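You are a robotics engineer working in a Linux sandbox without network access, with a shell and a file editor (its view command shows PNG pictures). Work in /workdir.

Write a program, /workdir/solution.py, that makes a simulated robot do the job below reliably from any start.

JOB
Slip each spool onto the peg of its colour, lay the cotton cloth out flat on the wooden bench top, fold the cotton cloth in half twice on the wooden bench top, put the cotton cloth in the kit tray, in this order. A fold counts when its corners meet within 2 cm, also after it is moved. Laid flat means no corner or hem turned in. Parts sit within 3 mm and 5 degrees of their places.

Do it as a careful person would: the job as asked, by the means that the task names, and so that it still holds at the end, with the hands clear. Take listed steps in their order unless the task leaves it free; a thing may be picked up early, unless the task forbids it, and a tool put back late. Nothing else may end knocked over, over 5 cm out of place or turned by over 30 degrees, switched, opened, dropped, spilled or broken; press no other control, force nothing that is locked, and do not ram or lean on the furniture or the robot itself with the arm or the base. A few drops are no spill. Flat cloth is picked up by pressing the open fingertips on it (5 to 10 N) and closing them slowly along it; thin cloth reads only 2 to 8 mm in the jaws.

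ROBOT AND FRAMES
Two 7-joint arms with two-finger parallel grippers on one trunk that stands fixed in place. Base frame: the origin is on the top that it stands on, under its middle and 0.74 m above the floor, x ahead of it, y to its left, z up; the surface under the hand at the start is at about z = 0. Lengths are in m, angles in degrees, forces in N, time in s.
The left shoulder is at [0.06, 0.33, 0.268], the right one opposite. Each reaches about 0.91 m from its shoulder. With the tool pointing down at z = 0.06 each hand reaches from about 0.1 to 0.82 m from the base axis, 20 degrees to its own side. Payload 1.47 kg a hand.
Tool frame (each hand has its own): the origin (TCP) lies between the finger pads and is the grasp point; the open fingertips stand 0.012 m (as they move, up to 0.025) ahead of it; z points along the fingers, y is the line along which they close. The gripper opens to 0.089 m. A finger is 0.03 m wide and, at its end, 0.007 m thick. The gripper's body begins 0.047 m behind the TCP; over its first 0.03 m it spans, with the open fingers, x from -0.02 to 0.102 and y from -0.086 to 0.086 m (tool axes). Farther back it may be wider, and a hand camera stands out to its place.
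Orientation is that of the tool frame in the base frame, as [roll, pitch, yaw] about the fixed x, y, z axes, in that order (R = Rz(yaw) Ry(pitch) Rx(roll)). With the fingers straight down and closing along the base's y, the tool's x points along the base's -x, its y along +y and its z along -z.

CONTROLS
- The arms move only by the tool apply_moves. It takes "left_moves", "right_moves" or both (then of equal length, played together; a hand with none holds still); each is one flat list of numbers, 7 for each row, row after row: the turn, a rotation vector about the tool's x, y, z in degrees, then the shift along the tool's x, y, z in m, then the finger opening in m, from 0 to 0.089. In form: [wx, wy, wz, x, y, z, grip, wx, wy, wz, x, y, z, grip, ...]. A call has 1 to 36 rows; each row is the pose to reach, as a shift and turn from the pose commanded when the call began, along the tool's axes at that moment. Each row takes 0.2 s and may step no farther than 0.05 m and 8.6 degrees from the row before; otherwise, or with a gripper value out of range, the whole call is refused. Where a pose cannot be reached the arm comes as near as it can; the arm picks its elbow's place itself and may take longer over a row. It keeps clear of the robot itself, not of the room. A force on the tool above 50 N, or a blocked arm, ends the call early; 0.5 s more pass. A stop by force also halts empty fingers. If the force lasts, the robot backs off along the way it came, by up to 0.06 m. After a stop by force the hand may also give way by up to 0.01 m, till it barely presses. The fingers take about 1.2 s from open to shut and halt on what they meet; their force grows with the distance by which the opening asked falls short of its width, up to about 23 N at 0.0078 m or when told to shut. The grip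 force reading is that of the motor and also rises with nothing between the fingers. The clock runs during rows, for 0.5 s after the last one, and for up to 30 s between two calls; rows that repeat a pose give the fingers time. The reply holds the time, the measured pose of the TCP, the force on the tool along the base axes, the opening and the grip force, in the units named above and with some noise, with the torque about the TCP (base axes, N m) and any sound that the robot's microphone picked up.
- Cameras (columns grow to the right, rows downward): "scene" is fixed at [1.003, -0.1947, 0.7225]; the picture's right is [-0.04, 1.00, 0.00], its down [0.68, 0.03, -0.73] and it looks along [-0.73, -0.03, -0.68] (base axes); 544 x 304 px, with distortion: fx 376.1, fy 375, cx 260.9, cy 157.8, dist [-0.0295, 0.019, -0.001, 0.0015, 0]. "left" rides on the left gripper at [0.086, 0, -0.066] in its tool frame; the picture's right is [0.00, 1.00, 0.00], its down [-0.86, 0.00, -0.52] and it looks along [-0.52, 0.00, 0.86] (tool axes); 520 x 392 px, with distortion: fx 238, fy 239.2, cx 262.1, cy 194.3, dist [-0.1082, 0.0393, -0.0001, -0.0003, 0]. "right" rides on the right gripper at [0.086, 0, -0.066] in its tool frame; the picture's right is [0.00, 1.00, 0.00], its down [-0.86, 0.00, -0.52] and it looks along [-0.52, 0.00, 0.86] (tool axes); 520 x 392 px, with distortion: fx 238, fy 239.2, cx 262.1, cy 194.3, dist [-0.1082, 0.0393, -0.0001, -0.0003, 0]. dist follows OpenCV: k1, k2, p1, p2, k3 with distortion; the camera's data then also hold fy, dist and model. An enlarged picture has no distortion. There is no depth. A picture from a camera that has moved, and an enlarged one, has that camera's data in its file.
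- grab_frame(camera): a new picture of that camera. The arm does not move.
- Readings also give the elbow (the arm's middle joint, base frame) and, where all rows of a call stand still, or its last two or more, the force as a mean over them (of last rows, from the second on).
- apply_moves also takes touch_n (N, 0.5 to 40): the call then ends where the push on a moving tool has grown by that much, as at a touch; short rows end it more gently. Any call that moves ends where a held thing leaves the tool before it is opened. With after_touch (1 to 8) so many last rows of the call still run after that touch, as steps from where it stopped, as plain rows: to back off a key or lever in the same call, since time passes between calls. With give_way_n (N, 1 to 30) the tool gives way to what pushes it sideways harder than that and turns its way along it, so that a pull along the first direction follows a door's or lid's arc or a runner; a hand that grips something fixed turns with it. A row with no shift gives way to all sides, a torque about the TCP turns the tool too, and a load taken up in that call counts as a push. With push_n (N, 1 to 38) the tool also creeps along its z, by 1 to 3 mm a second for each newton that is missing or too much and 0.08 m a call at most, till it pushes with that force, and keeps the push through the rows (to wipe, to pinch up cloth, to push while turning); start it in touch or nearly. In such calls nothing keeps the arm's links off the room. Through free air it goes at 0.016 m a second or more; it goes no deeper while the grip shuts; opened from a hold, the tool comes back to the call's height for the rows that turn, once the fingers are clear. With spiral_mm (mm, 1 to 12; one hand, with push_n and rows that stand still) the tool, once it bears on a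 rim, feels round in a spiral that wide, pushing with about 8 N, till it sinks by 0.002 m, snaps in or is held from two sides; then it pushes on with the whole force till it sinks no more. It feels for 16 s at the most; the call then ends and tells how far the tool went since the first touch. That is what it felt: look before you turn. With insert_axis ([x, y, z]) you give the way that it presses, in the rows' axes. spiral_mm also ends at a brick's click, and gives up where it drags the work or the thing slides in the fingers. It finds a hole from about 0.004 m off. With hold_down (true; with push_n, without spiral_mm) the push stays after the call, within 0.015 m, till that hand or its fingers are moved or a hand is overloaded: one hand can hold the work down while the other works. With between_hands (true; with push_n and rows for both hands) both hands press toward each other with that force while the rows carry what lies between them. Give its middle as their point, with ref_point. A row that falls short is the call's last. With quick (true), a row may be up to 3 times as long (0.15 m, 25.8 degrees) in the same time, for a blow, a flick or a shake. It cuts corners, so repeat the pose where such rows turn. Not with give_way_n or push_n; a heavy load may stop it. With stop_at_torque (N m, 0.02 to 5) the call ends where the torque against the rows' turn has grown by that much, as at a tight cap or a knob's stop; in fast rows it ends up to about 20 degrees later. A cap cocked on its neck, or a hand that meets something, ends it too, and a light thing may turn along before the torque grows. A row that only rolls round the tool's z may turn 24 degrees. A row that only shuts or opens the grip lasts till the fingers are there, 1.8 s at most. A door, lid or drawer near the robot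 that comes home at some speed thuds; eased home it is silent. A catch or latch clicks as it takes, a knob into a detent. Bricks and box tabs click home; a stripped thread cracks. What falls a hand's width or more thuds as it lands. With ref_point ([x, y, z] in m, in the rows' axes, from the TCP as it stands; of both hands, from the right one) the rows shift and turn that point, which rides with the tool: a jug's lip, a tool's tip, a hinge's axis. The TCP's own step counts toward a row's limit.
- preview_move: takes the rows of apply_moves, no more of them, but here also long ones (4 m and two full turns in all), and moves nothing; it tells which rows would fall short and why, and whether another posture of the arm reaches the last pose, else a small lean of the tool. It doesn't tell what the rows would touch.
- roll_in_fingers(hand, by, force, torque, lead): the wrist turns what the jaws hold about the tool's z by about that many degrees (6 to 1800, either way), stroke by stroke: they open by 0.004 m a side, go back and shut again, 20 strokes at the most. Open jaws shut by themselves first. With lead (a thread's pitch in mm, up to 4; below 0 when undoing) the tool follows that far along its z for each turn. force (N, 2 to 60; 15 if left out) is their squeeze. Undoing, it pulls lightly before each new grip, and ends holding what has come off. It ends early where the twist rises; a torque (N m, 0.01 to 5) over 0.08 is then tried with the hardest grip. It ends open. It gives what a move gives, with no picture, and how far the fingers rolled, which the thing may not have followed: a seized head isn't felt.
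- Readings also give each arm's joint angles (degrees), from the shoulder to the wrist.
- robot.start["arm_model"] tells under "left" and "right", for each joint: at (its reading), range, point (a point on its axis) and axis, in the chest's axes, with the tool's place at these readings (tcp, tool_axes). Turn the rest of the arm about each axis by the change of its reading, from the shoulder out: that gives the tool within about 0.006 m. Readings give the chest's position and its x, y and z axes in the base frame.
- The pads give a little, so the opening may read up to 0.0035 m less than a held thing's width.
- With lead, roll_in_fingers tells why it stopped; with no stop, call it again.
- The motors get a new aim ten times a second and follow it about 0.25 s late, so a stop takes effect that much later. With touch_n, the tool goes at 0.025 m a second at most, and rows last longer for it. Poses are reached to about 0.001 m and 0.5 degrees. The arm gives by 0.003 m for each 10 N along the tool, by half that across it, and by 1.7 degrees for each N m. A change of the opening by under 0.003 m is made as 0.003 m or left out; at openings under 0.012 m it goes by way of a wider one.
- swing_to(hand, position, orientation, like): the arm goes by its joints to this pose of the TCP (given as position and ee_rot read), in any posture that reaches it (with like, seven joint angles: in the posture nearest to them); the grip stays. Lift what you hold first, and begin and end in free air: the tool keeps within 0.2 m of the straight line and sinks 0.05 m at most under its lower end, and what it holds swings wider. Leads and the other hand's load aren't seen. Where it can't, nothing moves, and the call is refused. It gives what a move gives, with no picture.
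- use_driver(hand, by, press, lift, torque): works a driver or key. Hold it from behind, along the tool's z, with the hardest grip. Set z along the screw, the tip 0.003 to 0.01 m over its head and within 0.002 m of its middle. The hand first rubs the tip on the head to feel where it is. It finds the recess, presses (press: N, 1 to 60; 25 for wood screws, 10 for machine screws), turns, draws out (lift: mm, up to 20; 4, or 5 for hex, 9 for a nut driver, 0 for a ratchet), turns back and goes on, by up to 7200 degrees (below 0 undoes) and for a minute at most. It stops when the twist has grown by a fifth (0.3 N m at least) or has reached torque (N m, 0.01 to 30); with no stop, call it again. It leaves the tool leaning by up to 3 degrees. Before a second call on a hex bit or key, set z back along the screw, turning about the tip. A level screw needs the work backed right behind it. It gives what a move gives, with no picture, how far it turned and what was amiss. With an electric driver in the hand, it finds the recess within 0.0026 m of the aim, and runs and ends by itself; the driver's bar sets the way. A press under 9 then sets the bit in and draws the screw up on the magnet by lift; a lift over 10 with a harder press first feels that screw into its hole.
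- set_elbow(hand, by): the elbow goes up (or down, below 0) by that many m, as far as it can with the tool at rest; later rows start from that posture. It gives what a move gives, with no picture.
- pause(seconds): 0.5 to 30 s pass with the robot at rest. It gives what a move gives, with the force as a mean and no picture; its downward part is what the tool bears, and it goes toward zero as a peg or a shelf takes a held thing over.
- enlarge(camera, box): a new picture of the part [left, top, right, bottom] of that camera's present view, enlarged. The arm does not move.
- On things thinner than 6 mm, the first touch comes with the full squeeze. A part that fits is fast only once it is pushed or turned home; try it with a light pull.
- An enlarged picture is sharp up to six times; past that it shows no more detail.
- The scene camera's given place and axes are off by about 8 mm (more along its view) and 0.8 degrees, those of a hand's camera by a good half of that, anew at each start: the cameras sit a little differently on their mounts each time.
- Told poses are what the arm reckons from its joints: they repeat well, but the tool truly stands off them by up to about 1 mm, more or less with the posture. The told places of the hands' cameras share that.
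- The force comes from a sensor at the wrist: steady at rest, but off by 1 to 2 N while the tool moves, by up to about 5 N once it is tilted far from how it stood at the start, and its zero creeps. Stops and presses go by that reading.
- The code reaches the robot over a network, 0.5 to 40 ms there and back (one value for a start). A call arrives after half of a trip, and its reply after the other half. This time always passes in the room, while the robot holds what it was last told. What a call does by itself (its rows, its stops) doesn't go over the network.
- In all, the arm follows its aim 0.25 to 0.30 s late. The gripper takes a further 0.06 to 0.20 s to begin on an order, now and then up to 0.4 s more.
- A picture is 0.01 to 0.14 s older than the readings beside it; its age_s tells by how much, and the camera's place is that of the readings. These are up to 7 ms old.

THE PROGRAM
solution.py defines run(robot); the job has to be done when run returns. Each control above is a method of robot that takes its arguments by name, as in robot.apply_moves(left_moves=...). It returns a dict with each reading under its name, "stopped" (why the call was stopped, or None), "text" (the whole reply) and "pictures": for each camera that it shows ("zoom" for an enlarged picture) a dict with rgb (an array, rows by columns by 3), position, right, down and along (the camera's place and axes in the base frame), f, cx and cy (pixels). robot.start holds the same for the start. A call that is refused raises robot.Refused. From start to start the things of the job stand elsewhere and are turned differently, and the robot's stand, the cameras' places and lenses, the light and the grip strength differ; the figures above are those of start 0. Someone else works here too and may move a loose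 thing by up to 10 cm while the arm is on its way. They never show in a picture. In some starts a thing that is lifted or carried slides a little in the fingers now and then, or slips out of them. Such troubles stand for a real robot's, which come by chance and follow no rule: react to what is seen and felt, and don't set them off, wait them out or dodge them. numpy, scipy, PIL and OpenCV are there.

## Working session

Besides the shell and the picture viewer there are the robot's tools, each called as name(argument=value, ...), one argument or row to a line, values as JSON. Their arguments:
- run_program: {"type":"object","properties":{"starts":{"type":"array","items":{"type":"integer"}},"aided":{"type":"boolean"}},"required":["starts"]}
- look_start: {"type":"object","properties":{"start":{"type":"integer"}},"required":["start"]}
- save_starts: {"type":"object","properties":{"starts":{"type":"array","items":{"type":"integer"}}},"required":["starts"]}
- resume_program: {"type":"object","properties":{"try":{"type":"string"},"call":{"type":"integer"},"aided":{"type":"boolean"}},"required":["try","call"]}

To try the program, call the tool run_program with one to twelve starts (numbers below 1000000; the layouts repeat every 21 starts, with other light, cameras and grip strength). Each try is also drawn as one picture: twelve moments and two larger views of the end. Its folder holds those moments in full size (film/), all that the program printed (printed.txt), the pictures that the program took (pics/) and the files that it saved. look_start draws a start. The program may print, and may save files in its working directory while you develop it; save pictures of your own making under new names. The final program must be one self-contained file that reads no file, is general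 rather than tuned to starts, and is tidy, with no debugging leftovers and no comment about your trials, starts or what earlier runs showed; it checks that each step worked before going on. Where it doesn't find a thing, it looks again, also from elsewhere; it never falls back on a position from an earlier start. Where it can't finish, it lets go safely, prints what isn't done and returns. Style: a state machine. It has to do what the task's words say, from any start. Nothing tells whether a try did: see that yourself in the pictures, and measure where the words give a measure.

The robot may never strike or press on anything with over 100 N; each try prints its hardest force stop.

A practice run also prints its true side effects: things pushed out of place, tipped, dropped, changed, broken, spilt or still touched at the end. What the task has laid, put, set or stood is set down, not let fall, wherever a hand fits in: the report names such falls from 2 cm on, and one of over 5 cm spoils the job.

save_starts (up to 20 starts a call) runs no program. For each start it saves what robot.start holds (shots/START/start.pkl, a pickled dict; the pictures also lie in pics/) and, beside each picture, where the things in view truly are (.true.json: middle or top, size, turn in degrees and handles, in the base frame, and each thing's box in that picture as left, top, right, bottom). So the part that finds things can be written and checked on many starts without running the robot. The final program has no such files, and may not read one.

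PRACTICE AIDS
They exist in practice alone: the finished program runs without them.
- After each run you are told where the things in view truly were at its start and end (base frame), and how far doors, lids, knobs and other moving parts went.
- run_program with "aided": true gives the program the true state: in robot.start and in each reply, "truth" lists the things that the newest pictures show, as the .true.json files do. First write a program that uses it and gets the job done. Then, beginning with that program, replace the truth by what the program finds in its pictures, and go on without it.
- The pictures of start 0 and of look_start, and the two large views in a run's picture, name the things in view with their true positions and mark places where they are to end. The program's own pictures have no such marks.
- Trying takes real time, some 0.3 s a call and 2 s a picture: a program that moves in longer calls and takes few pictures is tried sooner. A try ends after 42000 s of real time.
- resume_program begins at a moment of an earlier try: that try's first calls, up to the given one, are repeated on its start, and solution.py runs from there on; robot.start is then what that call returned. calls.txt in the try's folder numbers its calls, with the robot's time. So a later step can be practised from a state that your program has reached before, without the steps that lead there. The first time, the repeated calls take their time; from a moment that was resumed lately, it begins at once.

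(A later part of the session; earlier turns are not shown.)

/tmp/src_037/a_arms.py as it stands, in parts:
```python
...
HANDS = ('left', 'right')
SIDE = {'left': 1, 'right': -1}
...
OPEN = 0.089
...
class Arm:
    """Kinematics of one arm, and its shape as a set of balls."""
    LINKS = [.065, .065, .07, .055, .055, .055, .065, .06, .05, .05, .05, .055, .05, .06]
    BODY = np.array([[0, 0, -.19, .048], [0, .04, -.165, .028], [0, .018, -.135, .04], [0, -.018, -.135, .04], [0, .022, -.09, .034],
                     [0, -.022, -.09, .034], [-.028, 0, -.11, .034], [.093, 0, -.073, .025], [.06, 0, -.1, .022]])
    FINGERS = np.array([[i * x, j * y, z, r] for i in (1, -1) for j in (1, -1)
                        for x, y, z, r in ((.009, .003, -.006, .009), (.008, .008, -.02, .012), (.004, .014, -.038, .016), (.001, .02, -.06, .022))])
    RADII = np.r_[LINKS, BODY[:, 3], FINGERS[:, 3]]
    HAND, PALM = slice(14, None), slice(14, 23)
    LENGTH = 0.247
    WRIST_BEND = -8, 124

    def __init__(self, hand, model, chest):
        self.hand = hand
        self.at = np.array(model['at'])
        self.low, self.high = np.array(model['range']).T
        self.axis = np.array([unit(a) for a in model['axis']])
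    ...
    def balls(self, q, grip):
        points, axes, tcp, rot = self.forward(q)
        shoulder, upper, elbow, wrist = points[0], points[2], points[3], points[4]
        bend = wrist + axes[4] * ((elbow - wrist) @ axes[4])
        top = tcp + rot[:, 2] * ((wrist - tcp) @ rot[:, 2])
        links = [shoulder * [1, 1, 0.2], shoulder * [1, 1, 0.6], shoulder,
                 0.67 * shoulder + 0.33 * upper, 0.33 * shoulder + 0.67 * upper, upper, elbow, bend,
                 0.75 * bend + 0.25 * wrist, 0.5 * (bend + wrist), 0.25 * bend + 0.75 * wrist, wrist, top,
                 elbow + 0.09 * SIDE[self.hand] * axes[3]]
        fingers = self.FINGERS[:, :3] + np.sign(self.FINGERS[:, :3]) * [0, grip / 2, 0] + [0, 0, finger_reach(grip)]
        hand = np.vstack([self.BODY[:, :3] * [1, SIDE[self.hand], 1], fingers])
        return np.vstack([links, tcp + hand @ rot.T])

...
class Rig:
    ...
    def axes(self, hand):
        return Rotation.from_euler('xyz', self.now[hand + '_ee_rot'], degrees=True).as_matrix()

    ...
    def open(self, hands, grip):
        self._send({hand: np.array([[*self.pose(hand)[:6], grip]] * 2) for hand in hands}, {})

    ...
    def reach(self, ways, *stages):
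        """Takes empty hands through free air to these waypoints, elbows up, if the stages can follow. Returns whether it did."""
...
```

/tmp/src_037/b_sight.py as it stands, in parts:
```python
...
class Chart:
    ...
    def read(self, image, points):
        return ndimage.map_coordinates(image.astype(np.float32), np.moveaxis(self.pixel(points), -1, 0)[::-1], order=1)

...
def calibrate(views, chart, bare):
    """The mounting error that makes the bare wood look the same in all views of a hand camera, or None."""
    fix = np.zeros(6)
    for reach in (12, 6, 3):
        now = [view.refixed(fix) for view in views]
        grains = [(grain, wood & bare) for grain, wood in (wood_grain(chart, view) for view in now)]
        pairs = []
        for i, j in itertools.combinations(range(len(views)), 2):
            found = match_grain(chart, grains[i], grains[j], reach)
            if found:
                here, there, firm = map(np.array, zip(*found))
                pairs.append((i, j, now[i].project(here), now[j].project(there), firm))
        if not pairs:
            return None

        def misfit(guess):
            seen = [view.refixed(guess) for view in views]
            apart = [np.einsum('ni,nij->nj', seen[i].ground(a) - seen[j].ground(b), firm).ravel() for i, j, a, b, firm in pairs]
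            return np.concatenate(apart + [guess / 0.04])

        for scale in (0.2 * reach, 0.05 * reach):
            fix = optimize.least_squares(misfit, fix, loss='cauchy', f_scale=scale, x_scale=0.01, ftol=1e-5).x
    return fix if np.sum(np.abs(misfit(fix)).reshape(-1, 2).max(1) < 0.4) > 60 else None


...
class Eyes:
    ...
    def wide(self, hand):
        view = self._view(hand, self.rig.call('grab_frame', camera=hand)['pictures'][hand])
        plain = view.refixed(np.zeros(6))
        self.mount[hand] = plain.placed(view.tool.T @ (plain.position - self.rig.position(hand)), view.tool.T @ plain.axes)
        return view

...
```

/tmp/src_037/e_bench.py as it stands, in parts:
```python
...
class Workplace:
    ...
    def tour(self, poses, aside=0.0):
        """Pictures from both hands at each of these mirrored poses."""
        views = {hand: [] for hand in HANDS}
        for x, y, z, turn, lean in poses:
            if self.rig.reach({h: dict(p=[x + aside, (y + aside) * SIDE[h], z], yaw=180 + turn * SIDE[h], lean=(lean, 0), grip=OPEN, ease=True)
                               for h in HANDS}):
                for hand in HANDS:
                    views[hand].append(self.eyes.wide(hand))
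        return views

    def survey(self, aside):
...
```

```bash
cd /workdir; cat src/h_folds.py src/i_job.py
```

```text
# ---------------------------------------------------------------- folding and stowing

def ends_of(corners):
    """The rear and the front corners of a rectangle, each as a dict by hand."""
    pairs = min((np.roll(corners, k, axis=0) for k in range(4)), key=lambda c: unit(c[0] + c[1] - c[2] - c[3])[0]).reshape(2, 2, 2)
    return [dict(zip(('right', 'left'), sorted(pair, key=lambda corner: corner[1]))) for pair in pairs]


def sideways(tips, z, heading=90, tilt=52, roll=0, toe=0, **more):
    """Waypoints for tilted hands that point at each other, `heading` running from the right one to the left one.

    Without roll, one finger of each lies above the other, and the cameras are on the side where the held cloth trails.
    Tilt and toe may be given for each hand.
    """
    ways = {}
    for h, tilt, toe in zip(HANDS, np.broadcast_to(tilt, 2), np.broadcast_to(toe, 2)):
        yaw, lean = heading - 90 - SIDE[h] * (roll + toe), tilt * towards(heading - 90 - SIDE[h] * (90 + toe))
        ways[h] = dict(p=[*tips[h], z] - finger_reach(0) * tool_axes(yaw, *lean)[:, 2], yaw=yaw, lean=lean, **more)
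    return ways


def held(span, setting, **more):
    """Waypoints for hands that hold an edge of the cloth between them: its middle, its heading, the roll, two tilts and two toes."""
    x, y, z, heading, roll, *angles = setting
    tips = {h: [x, y] + SIDE[h] * towards(heading) * span / 2 for h in HANDS}
    return sideways(tips, z, heading, angles[:2], roll, angles[2:], grip=0.0, **more)


class Brink:
    """Layers of cloth stay in register if they are clamped by their faces, so their end is slid out over the bench's front edge."""
    STICK_OUT = 0.025
    FINGER_LINE = 0.021
    DEEP = 0.022
    TOE = 6
    JAWS, JAMMED = 0.08, 0.006

    def __init__(self, rig, place, fingers):
        self.rig, self.place, self.fingers = rig, place, fingers
        self.sides = dict.fromkeys(HANDS, 0.0)

    def stick_out(self, corner):
        return corner[0] - self.rig.front

    def ends(self, corners, length):
        """The rear and front corners of a cloth of about this length. Those that droop over the edge are placed as if they did not."""
        rear, front = ends_of(corners)
        for h in HANDS:
            seen = dist(front[h], rear[h])
            if self.stick_out(front[h]) < 0.003:
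                self.sides[h] = seen
            known = self.sides[h] if abs(self.sides[h] - length) < 0.02 else length + 0.002
            front[h] = rear[h] + unit(front[h] - rear[h]) * max(seen, known)
        return rear, front

    def ready(self, front):
        return all(abs(self.stick_out(corner) - self.STICK_OUT) < 0.0075 for corner in front.values())

    def ideal(self, lane, length):
        """The rear and front corners of a cloth folded to this length, with its end sticking out."""
        x = self.rig.front + self.STICK_OUT
        return [{h: np.array([x - back, lane + SIDE[h] * SIZE / 4]) for h in HANDS} for back in (length, 0)]

    def bring(self, rear, front):
        """Slides the folded cloth till its front end sticks out evenly."""
        end = middle_of(front)
        run = unit(end - middle_of(rear) + dist(end, middle_of(rear)) * perp(unit(front['right'] - front['left'])))
        out, inset = self.stick_out(end), max(0.065, self.stick_out(end) + 0.035)
        spot = end - inset * run
        shift = self.STICK_OUT - out + inset * (run[0] - 1)
        for hand, yaw in itertools.product(HANDS[::-1], (180, 90, 270)):
            way = dict(tip=[*spot, 0.012], yaw=yaw + bearing(run), lean=(0, 0), grip=OPEN)
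            if self.fingers.slide({hand: way}, {hand: [dict(by=[shift, 0, 0], yaw=yaw, step=0.006, rows=4)]}):
                self.place.cloth_at = self.place.cloth_at + [shift, 0]
                return
        raise Trouble('the end of the cloth is out of reach')

    def tips(self, front):
        return {h: np.array([self.rig.front + self.FINGER_LINE, front[h][1] - SIDE[h] * self.DEEP]) for h in HANDS}

    def stages(self, front):
        """The waypoints for clamping these corners: hover, slip the fingers over them, shut.

        The fingers go in further at first, so that the lower ones rise straight up and unbend a corner that droops.
        """
        def at(out, aside, z, grip=self.JAWS, **more):
            return sideways({h: tip + [out, SIDE[h] * aside] for h, tip in self.tips(front).items()}, z, toe=self.TOE, grip=grip, **more)

        enter = in_turn(at(0.015, 0.035, -0.01), at(0, 0.028, -0.01, step=0.01), at(0, -0.022, -0.01, step=0.013))
        return at(0.025, 0.04, 0.073), enter, in_turn(at(0, 0, 0.003, 0.03, rows=6), at(0, 0, 0.003, 0.0))

    def clamp(self, front, *stages):
        """Clamps these corners, if the stages can follow. Returns whether it did."""
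        rig = self.rig
        hover, enter, shut = self.stages(front)
        if not rig.reach(hover, enter, shut, *stages):
            return False
        try:
            rig.go(enter)
            self.fingers.carry(shut)
            if max(map(rig.width, HANDS)) > self.JAMMED:
                raise Trouble('a corner is doubled up between the fingers')
        except Trouble:
            rig.move({h: [dict(grip=self.JAWS), enter[h][0], hover[h]] for h in HANDS})
            raise
        return True

    def allows(self, front, *stages):
        hover, *more = self.stages(front)
        state = self.rig.stance(hover)
        return bool(state and self.rig.can(*more, *stages, state=state))

    @staticmethod
    def release(heading, out, up):
        """Opens the fingers and draws the lower ones out from under the cloth."""
        return {h: [dict(grip=0.018), dict(by=[*(out * SIDE[h] * towards(heading)), up], step=0.01), dict(by=[0, 0, 0.065])] for h in HANDS}


class Folding:
    """The two folds."""
    DRAW_DOWN = [(0.235, 0.195, 0), (0.145, 0.168, 0), (0.085, 0.125, 3), (0.015, 0.048, 10), (0, 0.028, 10)]
    TURN_OVER = [(0.003, 0.012), (0.06, 0.024), (0.2, 0.065), (0.35, 0.114), (0.5, 0.162),
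                 (0.56, 0.162), (0.7, 0.117), (0.82, 0.079), (0.94, 0.04), (1, 0.0195)]

    def __init__(self, rig, place, fingers, brink):
        self.rig, self.place, self.fingers, self.brink = rig, place, fingers, brink

    def first(self, corners):
        """Pinches the cloth up along its middle line and draws the hanging halves onto the bench, to lie square to its front edge.

        If it can be done, the front half goes underneath: its corners curl downwards and so do not catch on the bench.
        """
        rig, fingers = self.rig, self.fingers
        middles = (corners + np.roll(corners, 1, axis=0)) / 2
        lines = sorted(((middles[k], middles[k - 2]) for k in range(4)), key=lambda ends: (ends[0] - ends[1]) @ [1, -2])
        lanes = list(itertools.islice(filter(self.workable, self.place.lanes(SIZE + 0.012, SIZE / 4 + 0.01)), 3))
        off = both(dict(grip=0.02), dict(by=[0, 0.035, 0.008], rows=3), dict(z=0.12, lean=(0, 0), ease=True))
        for left, right in lines[:3]:
            across, middle, span = unit(left - right), (left + right) / 2, dist(left, right) - 0.032
            heading = bearing(across) % 360
            stances = fingers.stances({h: fingers.grips(h, middle + SIDE[h] * across * span / 2, heading + 90, 0.045) for h in HANDS})
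            for slant, lane, ways in itertools.product((0, 25, 35), lanes, stances):
                centre = np.array([rig.front - 0.012 - SIZE / 2, lane])
                lift, lay = self.draw_down(middle, heading, span - 0.003, {h: ways[h]['yaw'] - heading for h in HANDS}, centre, slant)
                if rig.reach(fingers.hover(ways), fingers.descent(ways), lift, lay, off):
                    fingers.pinch(ways, {h: -0.004 * SIDE[h] * across for h in HANDS})
                    fingers.carry(lift)
                    fingers.carry(lay)
                    rig.move(off)
                    self.place.cloth_at = centre
                    return
        raise Trouble('there is no way to make the first fold')

    def draw_down(self, middle, heading, span, yaws, centre, slant):
        """One stage that lifts the middle line and turns it square to the front edge, and one that lays the halves down to the left.

        With a slant, the left hand keeps its wrist away from the right arm.
        """
        def at(to_go):
            return centre + [0, SIZE / 4 - 0.01 - to_go]

        start, top = at(self.DRAW_DOWN[0][0]), self.DRAW_DOWN[0][1] + 0.015
        lift = [abreast(middle + (start - middle) * share ** 2, heading + (180 - heading) * share, span, top, yaws, grip=0.0, step=0.028, ease=True)
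                for share in np.linspace(0, 1, 2 + int(abs(180 - heading) / 15))]
        lay = [abreast(at(to_go), 180, span, z, yaws, lean=(0, -lean), step=0.022, ease=True, rows=1 if k else 5)
               for k, (to_go, z, lean) in enumerate(self.DRAW_DOWN)]
        for step in lift[1:] + lay[:-2] if slant else ():
            step['left']['lean'] = 0, -slant
        return in_turn(*lift), in_turn(*lay)

    def workable(self, lane):
        """Whether the second fold can be made in this lane, even if the cloth lies a little off."""
        ends = (self.brink.ideal(lane + off, SIZE) for off in (-0.012, 0.012))
        return all(any(self.brink.allows(front, *stages) for stages in self.turn_overs(rear, front)) for rear, front in ends)

    def turn_overs(self, rear, front):
        """Ways to turn the clamped end over onto the rear end and let go of it."""
        brink = self.brink
        first = brink.tips(front)
        last = {h: rear[h] + [brink.stick_out(front[h]) - brink.FINGER_LINE + 0.001, -SIDE[h] * (brink.DEEP + 0.003)] for h in HANDS}
        for bulge, tilt in itertools.product((12, 0), (48, 42, 36)):
            path = [sideways({h: first[h] + k * (last[h] - first[h]) for h in HANDS}, z, tilt=52 + bulge * np.sin(np.pi * k) + (tilt - 52) * k,
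                             roll=180 * k, toe=brink.TOE * (1 - k), grip=0.0, step=0.018) for k, z in self.TURN_OVER]
            yield in_turn(*path), brink.release(90, 0.035, 0.013)

    def second(self, rear, front):
        for path, release in self.turn_overs(rear, front):
            if self.brink.clamp(front, path, release):
                self.fingers.carry(path)
                self.rig.move(release)
                self.place.cloth_at = middle_of(rear) + [SIZE / 4, 0]
                return
        raise Trouble('there is no way to make the second fold')


class Stowing:
    """Turns the folded cloth so that its open end sticks out, clamps all layers there, and lays it in the tray."""
    LIFT = [(0.001, 0.012, 0, 52, Brink.TOE), (0.01, 0.024, 8, 52, Brink.TOE), (0.08, 0.11, 50, 58, 0), (0.15, 0.19, 90, 60, 0)]
    LAY = [(0.19, 0.24), (0.19, 0.18), (0.14, 0.16), (0.08, 0.11), (0.02, 0.052), (0, 0.025)]
    LAG = 13

    def __init__(self, rig, place, fingers, brink):
        self.rig, self.place, self.fingers, self.brink = rig, place, fingers, brink

    def workable(self, lane):
        """Whether the cloth can be taken to the tray from this lane, even if it lies a little off."""
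        brink = self.brink
        fronts = (brink.ideal(lane + off, SIZE / 2)[1] for off in (-0.01, 0.01))
        return all(brink.allows(front) and any(brink.allows(front, *stages) for stages in self.journeys(front)) for front in fronts)

    def turn_round(self, rear, front):
        rig, centre = self.rig, (middle_of(rear) + middle_of(front)) / 2
        askew = bearing(middle_of(front) - middle_of(rear))
        for lane in filter(self.workable, self.place.lanes(SIZE / 2 + 0.012, SIZE / 4 + 0.01, centre[1])[:10]):
            pivot = np.array([rig.front - 0.155, self.place.lanes(0.29, 0.13, lane)[0]])
            end = np.array([rig.front - SIZE / 4 - 0.005, lane])
            for hand, sense in itertools.product(HANDS[::-1], (1, -1)):
                yaw = 90 * round(rig.arm[hand].azimuth(pivot) / 90) + 180 - 90 * sense
                way = dict(tip=[*centre, 0.014], yaw=yaw + askew, lean=(0, 0), grip=OPEN)
                path = [dict(by=[*(pivot - centre), 0], yaw=yaw, step=0.009), *(dict(yaw=yaw + sense * (turn + self.LAG), rows=10) for turn in (55, 118, 180)),
                        dict(by=[*(end - pivot), 0], step=0.008)]
                if self.fingers.slide({hand: way}, {hand: path}):
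                    self.place.cloth_at = end
                    return
        raise Trouble('there is no way to turn the folded cloth round')

    def layings(self, span):
        """Ways to lay the hanging cloth in the large compartment, the squarest first, as the first and the last setting of the hands."""
        rig, tray, (run, height) = self.rig, self.place.tray, self.LAY[0]
        square = (bearing(tray.along) - 45) % 90 + 45
        headings = sorted((abs(askew) / 6 + abs(axis + askew - 90) / 30, axis + askew)
                          for axis in (square - 90, square, square + 90) for askew in (0, 8, -8, 15, -15))
        for (_, heading), (roll, rolled) in itertools.product(headings[:7], ((140, 180), (90, 0))):
            start, end = (tray.bay + (SIZE / 4 - to_go) * towards(heading - 90 + rolled) for to_go in (run, 0))
            lasts = (np.array([*end, self.LAY[-1][1], heading, rolled, left, right, 0, 0]) for right in (24, 32, 42) for left in (46, 34))
            for last in itertools.islice((last for last in lasts if rig.stance(held(span, last), spare=0.004)), 4):
                left, right = last[5:7]
                firsts = (np.array([*start, height, heading, roll, *angles])
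                          for angles in ((left, right, 0, 0), (left, 50, 0, 20), (left, 40, 0, -25), (left, 55, 0, -45), (60, 50, 30, 20)))
                for first in itertools.islice((first for first in firsts if rig.stance(held(span, first), spare=0.01)), 2):
                    yield first, last

    def journeys(self, front):
        """Ways to carry the clamped cloth to the tray, lay it down and let go of it."""
        tips, (run, height) = self.brink.tips(front), self.LAY[0]
        (x, y), span = middle_of(tips), dist(*tips.values()) - 0.006
        lift = [[x - back, y, z, 90, roll, tilt, tilt, toe, toe] for back, z, roll, tilt, toe in self.LIFT]
        for first, last in self.layings(span):
            top = np.array([*lift[-1][:2], height, 90, first[4], 52, 52, 0, 0])
            over = [top + np.r_[[k] * 5, [min(2 * k, 1)] * 4] * (first - top) for k in np.linspace(0, 1, 5)]
            lay = [last + to_go / run * (first - last) for to_go, _ in self.LAY]
            for setting, (_, z) in zip(lay, self.LAY):
                setting[2] = z
            yield (in_turn(*(held(span, setting, step=0.021) for setting in lift + over)),
                   in_turn(*(held(span, setting, step=0.016, rows=1 if k else 6) for k, setting in enumerate(lay))),
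                   self.brink.release(last[3], 0.027, 0.027))

    def stow(self, front):
        for journey, lay, release in self.journeys(front):
            if self.brink.clamp(front, journey, lay, release):
                self.fingers.carry(journey)
                self.place.cloth_at = self.place.tray.bay
                self.fingers.carry(lay)
                self.rig.move(release)
                return
        raise Trouble('there is no way to carry the cloth to the tray')


# ---------------------------------------------------------------- the state machine

class Job:
    """Each state is a method that returns the name of the next state; a step with the cloth returns nothing and is followed by 'inspect'."""
    LIMITS = dict(survey=3, mount_spools=12, feel_edge=3, inspect=90, spread=20, haul=20, fold_once=6, bring_out=14, fold_twice=6,
                  turn_round=5, stow=5, finish=2)
    SHAPES = [((0.342, 0.38), (0.342, 0.38), 0.009), ((0.165, 0.186), (0.34, 0.372), 0.014), ((0.16, 0.19), (0.16, 0.192), 0.016)]
    STOWED = (0.145, 0.195), (0.16, 0.197), 0.02
    PATIENCE = 8

    def __init__(self, robot):
        self.rig = Rig(robot)
        self.place = Workplace(self.rig)
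        self.fingers = Fingers(self.rig, self.place)
        self.spreading, self.brink = (part(self.rig, self.place, self.fingers) for part in (Spreading, Brink))
        self.folding, self.stowing = (part(self.rig, self.place, self.fingers, self.brink) for part in (Folding, Stowing))
        self.visits = collections.Counter()
        self.cloth = self.corners = self.ends = None
        self.folds, self.failures, self.steps = 0, 0, []
        self.done = dict.fromkeys(('spools on their pegs', 'cloth folded twice', 'cloth in the tray'), False)

    def survey(self):
        self.place.survey(aside=0.03 * (self.visits['survey'] - 1))
        return 'mount_spools'

    def mount_spools(self):
        view = self.place.see_tray(wide=self.visits['mount_spools'] > 3)
        tray, spools = self.place.tray, Spools(self.rig, self.place)
        empty = [colour for colour in tray.colours if colour not in tray.filled]
        self.done['spools on their pegs'] = not empty
        if not empty:
            return 'feel_edge'
        if not tray.loose:
            spools.stand_up(view, empty[0])
        while tray.loose:
            spools.mount(tray.loose.pop(0))
        return 'mount_spools'

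    def feel_edge(self):
        self.place.feel_front()
        return 'inspect'

    def inspect(self):
        """Looks at the cloth, checks the step before and picks the next one."""
        self.cloth = self.place.see_cloth((0.25, 0.24, 0.17)[self.folds], 0 if self.spreading.laid else None)
        self.place.mind_tray()
        overhangs = self.cloth.outline[:, 0].max() > self.rig.front - 0.003
        self.done['cloth in the tray'] = self.place.tray.holds(self.cloth.outline)
        shape = self.STOWED if self.folds == 2 and self.done['cloth in the tray'] else self.SHAPES[self.folds]
        self.corners = self.cloth.rectangle(*shape, droop=0.02 * (overhangs and self.folds > 0))
        if self.corners is None or self.failures >= 3:
            if self.folds:
                self.spreading.expect_layers()
            self.folds, self.corners = 0, None
        self.done['cloth folded twice'] = self.folds == 2
        if self.folds == 0:
            if overhangs and self.failures < 2 and self.steps[-2:] != ['haul'] * 2 and max(self.spreading.hauls(self.cloth).values()) > -0.03:
                return 'haul'
            return 'spread' if self.corners is None else 'fold_once'
        self.ends = self.brink.ends(self.corners, SIZE / self.folds)
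        if self.folds == 2 and self.done['cloth in the tray']:
            return 'finish'
        if self.steps[-1] == 'fold_twice':
            return 'turn_round'
        if not self.brink.ready(self.ends[1]):
            return 'bring_out'
        return 'fold_twice' if self.folds == 1 else 'stow'

    def spread(self):
        self.spreading.spread(self.cloth, skip=self.failures % 3)

    def haul(self):
        self.spreading.haul(self.cloth)

    def fold_once(self):
        self.folding.first(self.corners)
        self.folds = 1

    def bring_out(self):
        self.brink.bring(*self.ends)

    def fold_twice(self):
        self.folding.second(*self.ends)
        self.folds = 2

    def turn_round(self):
        self.stowing.turn_round(*self.ends)

    def stow(self):
        self.stowing.stow(self.ends[1])

    def finish(self):
        self.rig.reach({hand: self.place.parked(hand) for hand in HANDS})
        return 'end'

    def recover(self, state):
        """Lets go of what is held, and returns the state to go on with."""
        early = state in ('survey', 'mount_spools', 'feel_edge')
        with contextlib.suppress(Trouble):
            if early:
                self.rig.rise(HANDS, 0.13)
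            else:
                self.failures += 1
                self.fingers.let_go(self.spreading.home())
        return state if early or state == 'finish' else 'inspect'

    def run(self):
        state = 'survey'
        while self.visits[state] < self.LIMITS.get(state, 0) and self.failures < self.PATIENCE:
            self.visits[state] += 1
            try:
                following = getattr(self, state)()
                if following is None:
                    self.steps.append(state)
                    self.failures = 0
                state = following or 'inspect'
            except Trouble as trouble:
                print(f'{state}: {trouble}')
                state = self.recover(state)
        missing = [part for part, done in self.done.items() if not done]
        print('Not done: ' + ', '.join(missing) if missing else 'The job is done.')


def run(robot):
    Job(robot).run()
```

```bash
cd /workdir; cat dev/hooks.py; cat dev/dryall.sh; cat dev/l0.py
```

```text
# ---- development hooks (not part of the final program)
import os, pickle, time, traceback
START = int(os.getcwd().split('start')[-1].split('_')[0])
_LOG = open('log.txt', 'w')
def log(*a): print(' '.join(map(str, a)).replace('np.float64', '').replace('np.', ''), file=_LOG, flush=True)
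def print(*a, **k):
    import builtins
    builtins.print(*a, **(k or dict(file=_LOG, flush=True)))
def mm(x): return np.round(np.asarray(x, float) * 1000).astype(int).tolist()
class Dev: t = 0; n = 0; truth = None; t0 = time.time(); tag = ''; job = None; why = None; cloth = None
def tcloth(): return Dev.cloth
def tspread():
    c = np.array(Dev.cloth['own_corners']); d = sorted(dist(a, b) for i, a in enumerate(c) for b in c[:i]); return mm([d[1], d[-1]])
def show(tag=''):
    c = tcloth()
    if c: log('TRUE', tag, 'call', Dev.n, mm(c['own_corners']), 'open', c['lies_open'], 'top', c['top_z'], 'spread', tspread())
_call = Rig.call
def _logged(self, control, **kw):
    r = _call(self, control, **kw)
    Dev.n += 1
    if r.get('truth'):
        Dev.truth = r['truth']; Dev.cloth = next((t for t in Dev.truth if 'cloth' in t['name'] and 'own_corners' in t), Dev.cloth)
    if 'left_position' in r and not r.get('pictures'):
        opt = ' '.join(f'{k}={v}' for k, v in kw.items() if k not in ('left_moves', 'right_moves', 'like', 'position', 'orientation', 'hand', 'insert_axis'))
        Dev.t = r['time_s']
        for h in HANDS:
            if h + '_moves' in kw or kw.get('hand') == h:
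                log(f"  [{Dev.n}] t={r['time_s']} {h[0]}{' swing' * (control == 'swing_to')} p={self.position(h).round(4).tolist()} o={[round(x) for x in self.pose(h)[3:6]]} F={r[h+'_force']} w={self.width(h)} gf={r[h+'_gripper_force']} j={[round(x) for x in self.joints(h)]} {opt} {'STOP '+r['stopped'][:110] if r['stopped'] else ''}")
        if 'spiral_mm' in kw: log('   TEXT', r.get('text', '')[-300:].replace('\n', ' '))
    return r
Rig.call = _logged
_view = Eyes._view
def _view2(self, hand, picture):
    v = _view(self, hand, picture)
    if type(self.rig.robot).__name__ != 'Fake' or os.environ.get('KEEP'):
        pickle.dump(dict(pic=picture, cam=hand, truth=Dev.truth, wood=v.wood, fix=self.fix[hand], r={k: x for k, x in self.rig.now.items() if k not in ('pictures', 'truth', 'text', 'arm_model')}), open(f"k{Dev.n:03d}_{Dev.tag}_{hand}.pkl", 'wb'))
    return v
Eyes._view = _view2
def explain(rig,balls):
    R=Arm.RADII; out={}
    D=spatial.distance.cdist(balls['left'],balls['right'])-R[:,None]-R; out['arms%s'%(tuple(int(i) for i in np.unravel_index(D.argmin(),D.shape)),)]=D.min()
    out['rack']=(np.linalg.norm(np.maximum(balls['right'][:,:2]-[rig.RACK_FRONT,rig.right_edge-0.015],0),axis=1)-R).min()
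    for h,own in balls.items():
        h=h[0]; out[h+'wall']=(own[:,0]-R).min()-rig.REAR_LIMIT
        out[h+'bench']=(np.linalg.norm(np.maximum(own[Arm.PALM,::2]-[rig.front,0],0),axis=1)-R[Arm.PALM]).min()
        out[h+'sway']=rig.ELBOW_SWAY-abs((own[5,:2]-own[2,:2])@perp(unit(own[11,:2]-own[2,:2])))
        D=spatial.distance.cdist(own,rig.things[:,:3])-R[:,None]-rig.things[:,3]; i,j=np.unravel_index(D.argmin(),D.shape); out[f"{h}{i}{'pole' if j<len(Rig.POLE) else 'spool' if j>=len(rig.things)-4 else 'rim'}"]=D.min()
        out[h+'self']=(np.linalg.norm(own[Arm.HAND,None]-own[:3],axis=2)-R[Arm.HAND,None]-R[:3]).min()+0.015
    k=min(out,key=out.get); return f'{k}{out[k]*1000:.0f}'
class Lazy:
    def __init__(s, *a): s.a = a
    def __repr__(s): return explain(*s.a)
_inv, _gap = Arm.inverse, Rig.gap
def _inv2(self, q, position, rot, **k):
    r = _inv(self, q, position, rot, **k)
    if r is None: Dev.why = f'IK{self.hand[0]}{mm(position)}{np.round(q).astype(int).tolist()}'.replace(' ', '')
    return r
def _gap2(self, balls):
    v = _gap(self, balls)
    if v < 0:
        Dev.why = Lazy(self, dict(balls))
    return v
Arm.inverse, Rig.gap = _inv2, _gap2
def _state(name):
    f = getattr(Job, name)
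    def g(self):
        Dev.job = self; Dev.tag = name + (str(self.folds) if name == 'inspect' else ''); c0 = time.process_time()
        log('STATE', name, 't', Dev.t, 'real', round(time.time() - Dev.t0))
        if name in globals().get('STOP_AT', ()) or time.time() - Dev.t0 > globals().get('MAX_REAL', 5400): return 'end'
        try:
            r = f(self)
        except Trouble as e:
            log('TROUBLE', e, [f'{x.name}:{x.lineno}' for x in traceback.extract_tb(e.__traceback__)[1:]], Dev.why); show('trouble'); raise
        except Exception:
            log('CRASH', traceback.format_exc()); raise
        if name == 'survey':
            p = self.place; log('SURVEY', 'front', mm(self.rig.front), 'right', mm(self.rig.right_edge), 'tray', mm(p.tray.centre), 'cloth', mm(p.cloth_at), {h: (mm(x[:3]), np.degrees(x[3:]).round(2).tolist()) for h, x in p.eyes.fix.items()})
        if name == 'mount_spools': log('SPOOLS', [(mm(t['centre']), t['tilt']) for t in Dev.truth or [] if 'spool' in t['name']], 'filled', self.place.tray.filled, 'pegs', mm(list(self.place.tray.pegs.values())))
        if name == 'feel_edge': log('FRONT', round(self.rig.front, 4))
        if name == 'inspect':
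            c = self.cloth; fr = c.frame()
            log('SEEN', Dev.tag, 'area', round(c.area / SIZE ** 2, 3), 'cut', int(c.cut.sum()), fr and ('corners', mm(fr[0]), 'sides', mm(np.linalg.norm(fr[0] - np.roll(fr[0], 1, 0), axis=1)), 'gaps', mm(fr[1])), '->', r); show(Dev.tag)
        if time.process_time() - c0 > 5: log('  cpu', round(time.process_time() - c0))
        return r
    setattr(Job, name, g)
for _n in Job.LIMITS: _state(_n)
def _trace(cls, name, say):
    f = getattr(cls, name)
    def g(self, *a, **k):
        try: r = f(self, *a, **k)
        except Trouble: log(name.upper(), 'failed', say(self, None, *a, **k)); raise
        log(name.upper(), say(self, r, *a, **k)); return r
    setattr(cls, name, g)
_w = lambda s: [(s.rig.width(h), s.rig.now[h + '_gripper_force']) for h in HANDS]
_trace(Fingers, 'pinch', lambda s, r, ways, d: ({h: (mm(w['tip'][:2]), round(w['yaw']), np.round(w['lean']).tolist()) for h, w in ways.items()}, _w(s)))
_trace(Spreading, 'lay_by', lambda s, r, facing, ends: (r, facing, [(mm(ends[h].place), getattr(Dev, 'worths', {}).get(id(ends[h]), 0)) for h in HANDS], mm(s.place.cloth_at) if r else str(Dev.why)))
_trace(Spreading, 'draw', lambda s, r, c, f, t: (r, mm(c.place), round(c.clean, 2), mm(t)))
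_trace(Brink, 'clamp', lambda s, r, front, *a: (r, {h: mm(x) for h, x in front.items()}, _w(s)) if r is not False else (r, Dev.why))
_trace(Folding, 'first', lambda s, r, *a: mm(s.place.cloth_at))
_trace(Stowing, 'stow', lambda s, r, *a: (mm(s.place.tray.bay), round(bearing(s.place.tray.along)), s.rig.pose('left')[3:6].round().tolist()))
_trace(Spools, 'slip_on', lambda s, r, peg, tilt: (r, np.round(peg * 1000, 1).tolist(), tilt, round(s.height(), 4)))
_share = hanging_depth
def hanging_depth(view, left, right):
    v = _share(view, left, right); log('HANG', round(v, 3), 'span', mm(dist(left, right))); show('hang')
    pickle.dump(dict(pic=view.picture, cam='scene', truth=Dev.truth, wood=view.wood, tips=(left, right), r={}), open(f'k{Dev.n:03d}_hang_scene.pkl', 'wb')); return v
_choices = Spreading.choices
def _choices2(self, cloth):
    r = _choices(self, cloth); Dev.worths = {}
    for k, (w, a, b) in enumerate(r): Dev.worths[id(a)] = Dev.worths[id(b)] = f"{'fresh' if a.jaws < 0.045 else '#'}{k}:{w:.1f}"
    log('CHOICES', 'stale', self.stale, [(round(float(w), 1), mm(a.place), mm(b.place)) for w, a, b in r[:4]]); return r
Spreading.choices = _choices2
_trace(Spools, 'stand_up', lambda s, r, view, colour: (colour, [(mm(t['centre']), t['tilt'], t['yaw']) for t in Dev.truth or [] if 'spool' in t['name']]))
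_trace(Spools, 'take_toppled', lambda s, r, spot, axis: (r, mm(spot), round(axis), s.rig.pose(s.hand)[3:6].round().tolist(), [(mm(t['centre']), t['tilt'], t['yaw']) for t in Dev.truth or [] if 'spool' in t['name'] and t['tilt'] > 5]))
_carry = Fingers.carry
def _carry2(self, ways):
    _carry(self, ways)
    if Dev.tag in ('fold_twice', 'stow') and len(ways['left']) == 2 and max(map(self.rig.width, HANDS)) > 0.005 and type(self.rig.robot).__name__ != 'Fake':
        self.place.eyes.wide(max(HANDS, key=self.rig.width))
Fingers.carry = _carry2
#!/bin/bash
cd /workdir; echo ${@:-$(seq 0 20)} | tr ' ' '\n' | xargs -P 2 -I{} sh -c 'python3 dev/dry.py {} 2>&1 | tail -3' | sort -n
import os; os.environ['OMP_NUM_THREADS']=os.environ['OPENBLAS_NUM_THREADS']='1'
import sys,time; sys.path.insert(0,'/workdir/dev')
from fake import *
n=int(os.environ.get('N',0)); ns=load(n,'/workdir/dev/try.py'); f=Fake(n,ns); ns['STOP_AT']=(os.environ.get('AT','fold_once'),); ns['run'](f)
globals().update({k:v for k,v in ns.items() if k not in ('__name__','print','log')}); job=Dev.job; rig,place,brink,fold,stow,fingers=job.rig,job.place,job.brink,job.folding,job.stowing,job.fingers
exec(open(sys.argv[1]).read())
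```

```bash
cd /workdir; python3 - <<'EOF'
import re
def sub(path, old, new):
    s = open(path).read(); assert s.count(old) == 1, (path, old, s.count(old)); open(path, 'w').write(s.replace(old, new))
# 1 survey
sub('src/e_bench.py', '''        """Pictures from both hands at each of these mirrored poses."""
        views = {hand: [] for hand in HANDS}
        for x, y, z, turn, lean in poses:
            if self.rig.reach({h: dict(p=[x + aside, (y + aside) * SIDE[h], z], yaw=180 + turn * SIDE[h], lean=(lean, 0), grip=OPEN, ease=True)
                               for h in HANDS}):
                for hand in HANDS:
                    views[hand].append(self.eyes.wide(hand))
        return views
''', '''        """Pictures from both hands at each of these mirrored poses. Poses that cannot be reached are tried again after the others."""
        seen = {}
        for pose in poses * 2:
            x, y, z, turn, lean = pose
            ways = {h: dict(p=[x + aside, (y + aside) * SIDE[h], z], yaw=180 + turn * SIDE[h], lean=(lean, 0), grip=OPEN, ease=True) for h in HANDS}
            if pose not in seen and self.rig.reach(ways):
                seen[pose] = {hand: self.eyes.wide(hand) for hand in HANDS}
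        return {hand: [views[hand] for views in seen.values()] for hand in HANDS}
''')
sub('src/b_sight.py', '''    return fix if np.sum(np.abs(misfit(fix)).reshape(-1, 2).max(1) < 0.4) > 60 else None
''', '''    agreeing = np.sum(np.abs(misfit(fix)).reshape(-1, 2).max(1) < 0.4)
    return fix if len(views) >= 3 and agreeing > 60 and np.abs(fix).max() < 0.04 else None
''')
# 3 shoulder bulges
sub('src/a_arms.py', '''.05, .05, .05, .055, .05, .06]''', '''.05, .05, .05, .055, .05, .06, .058, .058]''')
sub('src/a_arms.py', '''slice(14, None), slice(14, 23)''', '''slice(16, None), slice(16, 25)''')
sub('src/a_arms.py', '''                 elbow + 0.09 * SIDE[self.hand] * axes[3]]''', '''                 elbow + 0.09 * SIDE[self.hand] * axes[3], shoulder + 0.042 * axes[1], shoulder - 0.042 * axes[1]]''')
# 5, 6
sub('src/h_folds.py', "brink.FINGER_LINE + 0.001,", "brink.FINGER_LINE + 0.005,")
sub('src/i_job.py', "(0.34, 0.372), 0.014), ((0.16, 0.19), (0.16, 0.192), 0.016)]", "(0.34, 0.372), 0.02), ((0.16, 0.19), (0.16, 0.192), 0.02)]")
EOF
grep -n "fix" runs/03[4-7]*/log.txt | grep -c . ; grep -h SURVEY runs/03[4-7]*/log.txt | cut -c1-220 | head -60; grep -n "STOP\|TROUBLE\|STATE" runs/037_start66/log.txt | tail -22 | cut -c1-330
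```

```text
0
SURVEY front 619 right -469 tray [400, 363] cloth [302, -255] {'left': ([-11, 1, 7], [0.34, 0.23, -0.04]), 'right': ([-3, 5, -2], [0.22, 0.43, 0.19])}
SURVEY front 623 right -517 tray [463, 320] cloth [316, -292] {'left': ([0, 1, -7], [0.25, -0.33, -0.53]), 'right': ([3, 0, 6], [0.04, -0.07, -0.52])}
SURVEY front 623 right -517 tray [346, 324] cloth [311, -361] {'left': ([2, 0, -8], [-0.03, 0.43, 0.12]), 'right': ([3, -2, 5], [0.12, -0.65, -0.52])}
SURVEY front 621 right -517 tray [415, 346] cloth [260, -287] {'left': ([1, 2, -4], [-0.17, 0.02, 0.26]), 'right': ([1, 0, 2], [-0.11, 0.08, 0.05])}
SURVEY front 621 right -465 tray [372, 359] cloth [216, -280] {'left': ([4, 3, 4], [0.53, -0.17, -0.86]), 'right': ([-2, 0, -1], [-0.01, -0.17, 0.06])}
SURVEY front 575 right -517 tray [368, 345] cloth [208, -329] {'left': ([-2, 2, -2], [0.05, 0.4, 0.02]), 'right': ([5, -4, -1], [-0.35, 0.48, 0.28])}
SURVEY front 625 right -569 tray [368, 228] cloth [287, -337] {'left': ([-6, 1, -7], [-0.54, -0.06, -0.23]), 'right': ([-3, -2, 2], [0.05, -0.04, 0.18])}
SURVEY front 621 right -515 tray [410, 347] cloth [260, -341] {'left': ([-2, -2, 3], [-0.36, 0.11, -0.43]), 'right': ([3, 3, -7], [-0.12, -0.24, 0.14])}
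SURVEY front 623 right -563 tray [381, 262] cloth [222, -361] {'left': ([-1, -2, 2], [-0.03, 0.12, -0.32]), 'right': ([3, 0, -2], [0.13, 0.01, 0.36])}
SURVEY front 621 right -517 tray [353, 290] cloth [314, -337] {'left': ([2, -3, -4], [-0.03, 0.08, 0.07]), 'right': ([2, 0, 4], [-0.35, 0.12, -0.0])}
SURVEY front 575 right -567 tray [334, 286] cloth [281, -372] {'left': ([-2, 2, -5], [0.62, -0.28, -0.21]), 'right': ([0, 4, -2], [-0.11, 0.06, 0.2])}
SURVEY front 621 right -565 tray [356, 279] cloth [293, -398] {'left': ([-4, -7, 3], [-0.62, -0.28, -0.47]), 'right': ([-3, 2, -2], [0.21, 0.11, 0.51])}
SURVEY front 623 right -517 tray [345, 323] cloth [311, -361] {'left': ([2, 0, -8], [-0.04, 0.44, 0.09]), 'right': ([3, -1, 5], [0.14, -0.61, -0.52])}
SURVEY front 621 right -465 tray [372, 359] cloth [215, -282] {'left': ([3, 2, 2], [0.5, -0.01, -0.0]), 'right': ([-1, -1, 0], [-0.06, -0.21, 0.02])}
SURVEY front 575 right -517 tray [368, 345] cloth [208, -332] {'left': ([-2, 2, -2], [0.05, 0.42, -0.04]), 'right': ([4, -4, -1], [-0.38, 0.55, -0.26])}
SURVEY front 619 right -517 tray [366, 340] cloth [262, -335] {'left': ([0, -1, 7], [0.15, 0.1, 0.34]), 'right': ([-3, 0, -1], [0.02, -0.34, -0.01])}
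SURVEY front 623 right -565 tray [382, 262] cloth [221, -361] {'left': ([-1, -2, 2], [-0.03, 0.1, -0.43]), 'right': ([2, 0, -3], [0.16, 0.04, 0.44])}
SURVEY front 621 right -469 tray [432, 356] cloth [288, -249] {'left': ([0, 0, 1], [-0.05, 0.37, 0.48]), 'right': ([-1, -2, -2], [0.34, 0.24, -0.14])}
SURVEY front 621 right -517 tray [376, 302] cloth [272, -372] {'left': ([11, -2, -6], [0.23, 0.26, 0.02]), 'right': ([1, 1, -5], [-0.37, -0.05, 0.03])}
SURVEY front 623 right -563 tray [409, 314] cloth [288, -297] {'left': ([-5, 1, 2], [0.11, 0.41, 0.11]), 'right': ([3, 2, -6], [-0.12, -0.09, -0.59])}
SURVEY front 623 right -517 tray [420, 347] cloth [281, -348] {'left': ([-4, 1, 0], [-0.22, 0.14, -0.41]), 'right': ([1, -2, -4], [0.22, -0.13, 0.21])}
SURVEY front 623 right -517 tray [456, 319] cloth [320, -341] {'left': ([-1, 0, -5], [-0.24, 0.01, 1.1]), 'right': ([0, -1, 2], [-0.23, 0.04, 0.51])}
SURVEY front 625 right -565 tray [408, 294] cloth [311, -350] {'left': ([0, 2, 2], [-0.35, 0.11, -0.62]), 'right': ([6, 4, 0], [-0.0, -0.12, 1.18])}
SURVEY front 623 right -517 tray [462, 329] cloth [283, -287] {'left': ([2, -1, 2], [0.12, 0.08, 0.25]), 'right': ([5, 1, 4], [-0.15, -0.37, -0.71])}
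SURVEY front 621 right -821 tray [438, 31] cloth [206, -631] {'left': ([-3, 8, -1], [-0.37, -0.25, -0.09]), 'right': ([0, 0, 1], [-0.37, 0.1, -0.17])}
SURVEY front 623 right -469 tray [399, 366] cloth [303, -254] {'left': ([-9, -1, 7], [-0.09, 0.13, 0.62]), 'right': ([4, 1, -7], [-0.05, -0.44, -0.04])}
SURVEY front 625 right -515 tray [461, 320] cloth [314, -291] {'left': ([-2, 3, 0], [0.26, -0.13, -0.27]), 'right': ([5, 2, -4], [0.15, -0.36, 0.38])}
SURVEY front 621 right -517 tray [347, 321] cloth [308, -360] {'left': ([2, 2, -2], [0.13, 0.0, 0.33]), 'right': ([-1, 1, -1], [0.35, 0.17, 0.56])}
SURVEY front 619 right -515 tray [420, 345] cloth [263, -284] {'left': ([-3, 2, 5], [-0.08, 0.06, -0.39]), 'right': ([0, 3, 7], [0.16, 0.06, -0.13])}
SURVEY front 623 right -467 tray [381, 370] cloth [219, -279] {'left': ([-3, 1, 2], [-0.81, -0.41, 0.26]), 'right': ([5, 3, 0], [-0.11, -0.02, -0.12])}
SURVEY front 621 right -565 tray [359, 226] cloth [288, -337] {'left': ([-1, 8, -5], [0.11, 0.01, 0.25]), 'right': ([5, -1, 0], [-0.0, 0.13, 0.01])}
SURVEY front 623 right -513 tray [362, 342] cloth [265, -333] {'left': ([5, 1, -2], [0.07, -0.02, -0.04]), 'right': ([0, -5, -3], [-0.11, 0.11, -0.06])}
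SURVEY front 621 right -517 tray [418, 345] cloth [261, -341] {'left': ([-7, 3, 6], [0.23, -0.2, 0.49]), 'right': ([4, -3, 2], [-0.27, -0.11, 0.39])}
SURVEY front 623 right -517 tray [352, 291] cloth [314, -340] {'left': ([-2, 0, 3], [0.05, 0.16, 0.54]), 'right': ([3, -3, -5], [-0.13, 0.14, -0.66])}
SURVEY front 573 right -563 tray [324, 291] cloth [281, -371] {'left': ([-3, 0, 6], [0.25, 0.21, -0.09]), 'right': ([-7, -4, 0], [0.4, 0.24, 0.22])}
SURVEY front 619 right -567 tray [354, 280] cloth [295, -397] {'left': ([2, -1, -1], [-0.03, -0.38, -0.69]), 'right': ([-5, 6, 3], [-0.67, -0.1, 0.55])}
SURVEY front 619 right -821 tray [436, 25] cloth [206, -632] {'left': ([3, -1, 3], [0.53, 0.09, 0.03]), 'right': ([3, 0, -2], [0.15, -0.08, -0.34])}
SURVEY front 619 right -469 tray [383, 362] cloth [300, -253] {'left': ([6, 1, -4], [0.4, 0.1, 0.12]), 'right': ([-1, -1, 1], [-0.12, 0.27, 0.26])}
SURVEY front 625 right -519 tray [463, 320] cloth [314, -294] {'left': ([-3, 1, 3], [0.02, -0.21, 0.21]), 'right': ([3, -3, -5], [0.33, -0.35, -0.46])}
SURVEY front 625 right -517 tray [354, 320] cloth [310, -359] {'left': ([0, -2, 3], [0.19, -0.6, -0.38]), 'right': ([3, 2, -1], [-0.16, -0.57, 0.16])}
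SURVEY front 619 right -517 tray [414, 353] cloth [264, -285] {'left': ([-1, 5, -4], [-0.78, 0.38, -0.45]), 'right': ([2, -1, 0], [0.57, -0.27, -0.06])}
SURVEY front 623 right -467 tray [382, 363] cloth [241, -286] {'left': ([-6, 1, 5], [0.2, -0.16, 0.14]), 'right': ([4, -5, 5], [0.44, -0.13, -0.25])}
SURVEY front 623 right -319 tray [347, 225] cloth [151, -265] {'left': ([-11, 54, 3], [0.56, -0.58, 17.96]), 'right': ([-2, 1, -3], [-0.35, -0.29, -0.03])}
SURVEY front 621 right -517 tray [406, 349] cloth [261, -341] {'left': ([3, 1, -2], [-0.1, 0.11, -0.07]), 'right': ([1, 4, 3], [-0.29, -0.19, 0.14])}
SURVEY front 625 right -565 tray [381, 265] cloth [221, -361] {'left': ([5, 1, -6], [-0.05, -0.18, -0.4]), 'right': ([9, 6, -4], [0.06, -0.15, 0.51])}
SURVEY front 623 right -517 tray [352, 289] cloth [314, -340] {'left': ([-4, -4, 10], [-0.39, 0.04, -0.4]), 'right': ([6, 0, -4], [-0.42, -0.23, 0.47])}
SURVEY front 573 right -565 tray [327, 285] cloth [281, -370] {'left': ([4, 0, -6], [0.35, -0.15, 0.21]), 'right': ([-1, -1, -4], [0.18, -0.11, 0.24])}
SURVEY front 625 right -567 tray [362, 284] cloth [296, -399] {'left': ([-6, 3, 2], [-0.12, -0.57, -0.42]), 'right': ([9, 2, -9], [-0.53, -0.32, -0.24])}
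424:STATE turn_round t 539.5 real 3317
430:STATE inspect t 558.7 real 3491
435:STATE bring_out t 562.5 real 3506
440:STATE inspect t 571.5 real 3565
444:STATE stow t 573.1 real 3572
461:STATE inspect t 604.7 real 4035
463:  [308] t=606.4 r p=[0.1991, 0.273, 0.1409] o=[157, 9, 22] F=[-1.0, 0.1, 1.3] w=0.0185 gf=0.1 j=[56, 23, 22, 112, -29, 26, 122]  STOP stopped in row 1 (left hand): the arm was blocked (arm near the other arm); the commanded pose is now the meas
465:TROUBLE the arm fell short ['inspect:1879', 'see_cloth:1111', 'tour:989', 'reach:437', 'rise:424', 'go:349'] lsway-26
468:STATE inspect t 607.2 real 4042
471:TROUBLE the arm fell short ['inspect:1879', 'see_cloth:1111', 'tour:989', 'reach:437', 'rise:424', 'go:349'] lsway-27
474:STATE inspect t 608.9 real 4047
477:TROUBLE the arm fell short ['inspect:1879', 'see_cloth:1111', 'tour:989', 'reach:437', 'rise:424', 'go:349'] lsway-27
480:STATE inspect t 610.6 real 4052
483:TROUBLE the arm fell short ['inspect:1879', 'see_cloth:1111', 'tour:989', 'reach:437', 'rise:424', 'go:349'] lsway-27
486:STATE inspect t 612.3 real 4057
489:TROUBLE the arm fell short ['inspect:1879', 'see_cloth:1111', 'tour:989', 'reach:437', 'rise:424', 'go:349'] lsway-27
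492:STATE inspect t 614.0 real 4061
495:TROUBLE the arm fell short ['inspect:1879', 'see_cloth:1111', 'tour:989', 'reach:437', 'rise:424', 'go:349'] lsway-27
498:STATE inspect t 615.7 real 4067
501:TROUBLE the arm fell short ['inspect:1879', 'see_cloth:1111', 'tour:989', 'reach:437', 'rise:424', 'go:349'] lsway-27
504:STATE inspect t 617.3 real 4072
507:TROUBLE the arm fell short ['inspect:1879', 'see_cloth:1111', 'tour:989', 'reach:437', 'rise:424', 'go:349'] lsway-27
```

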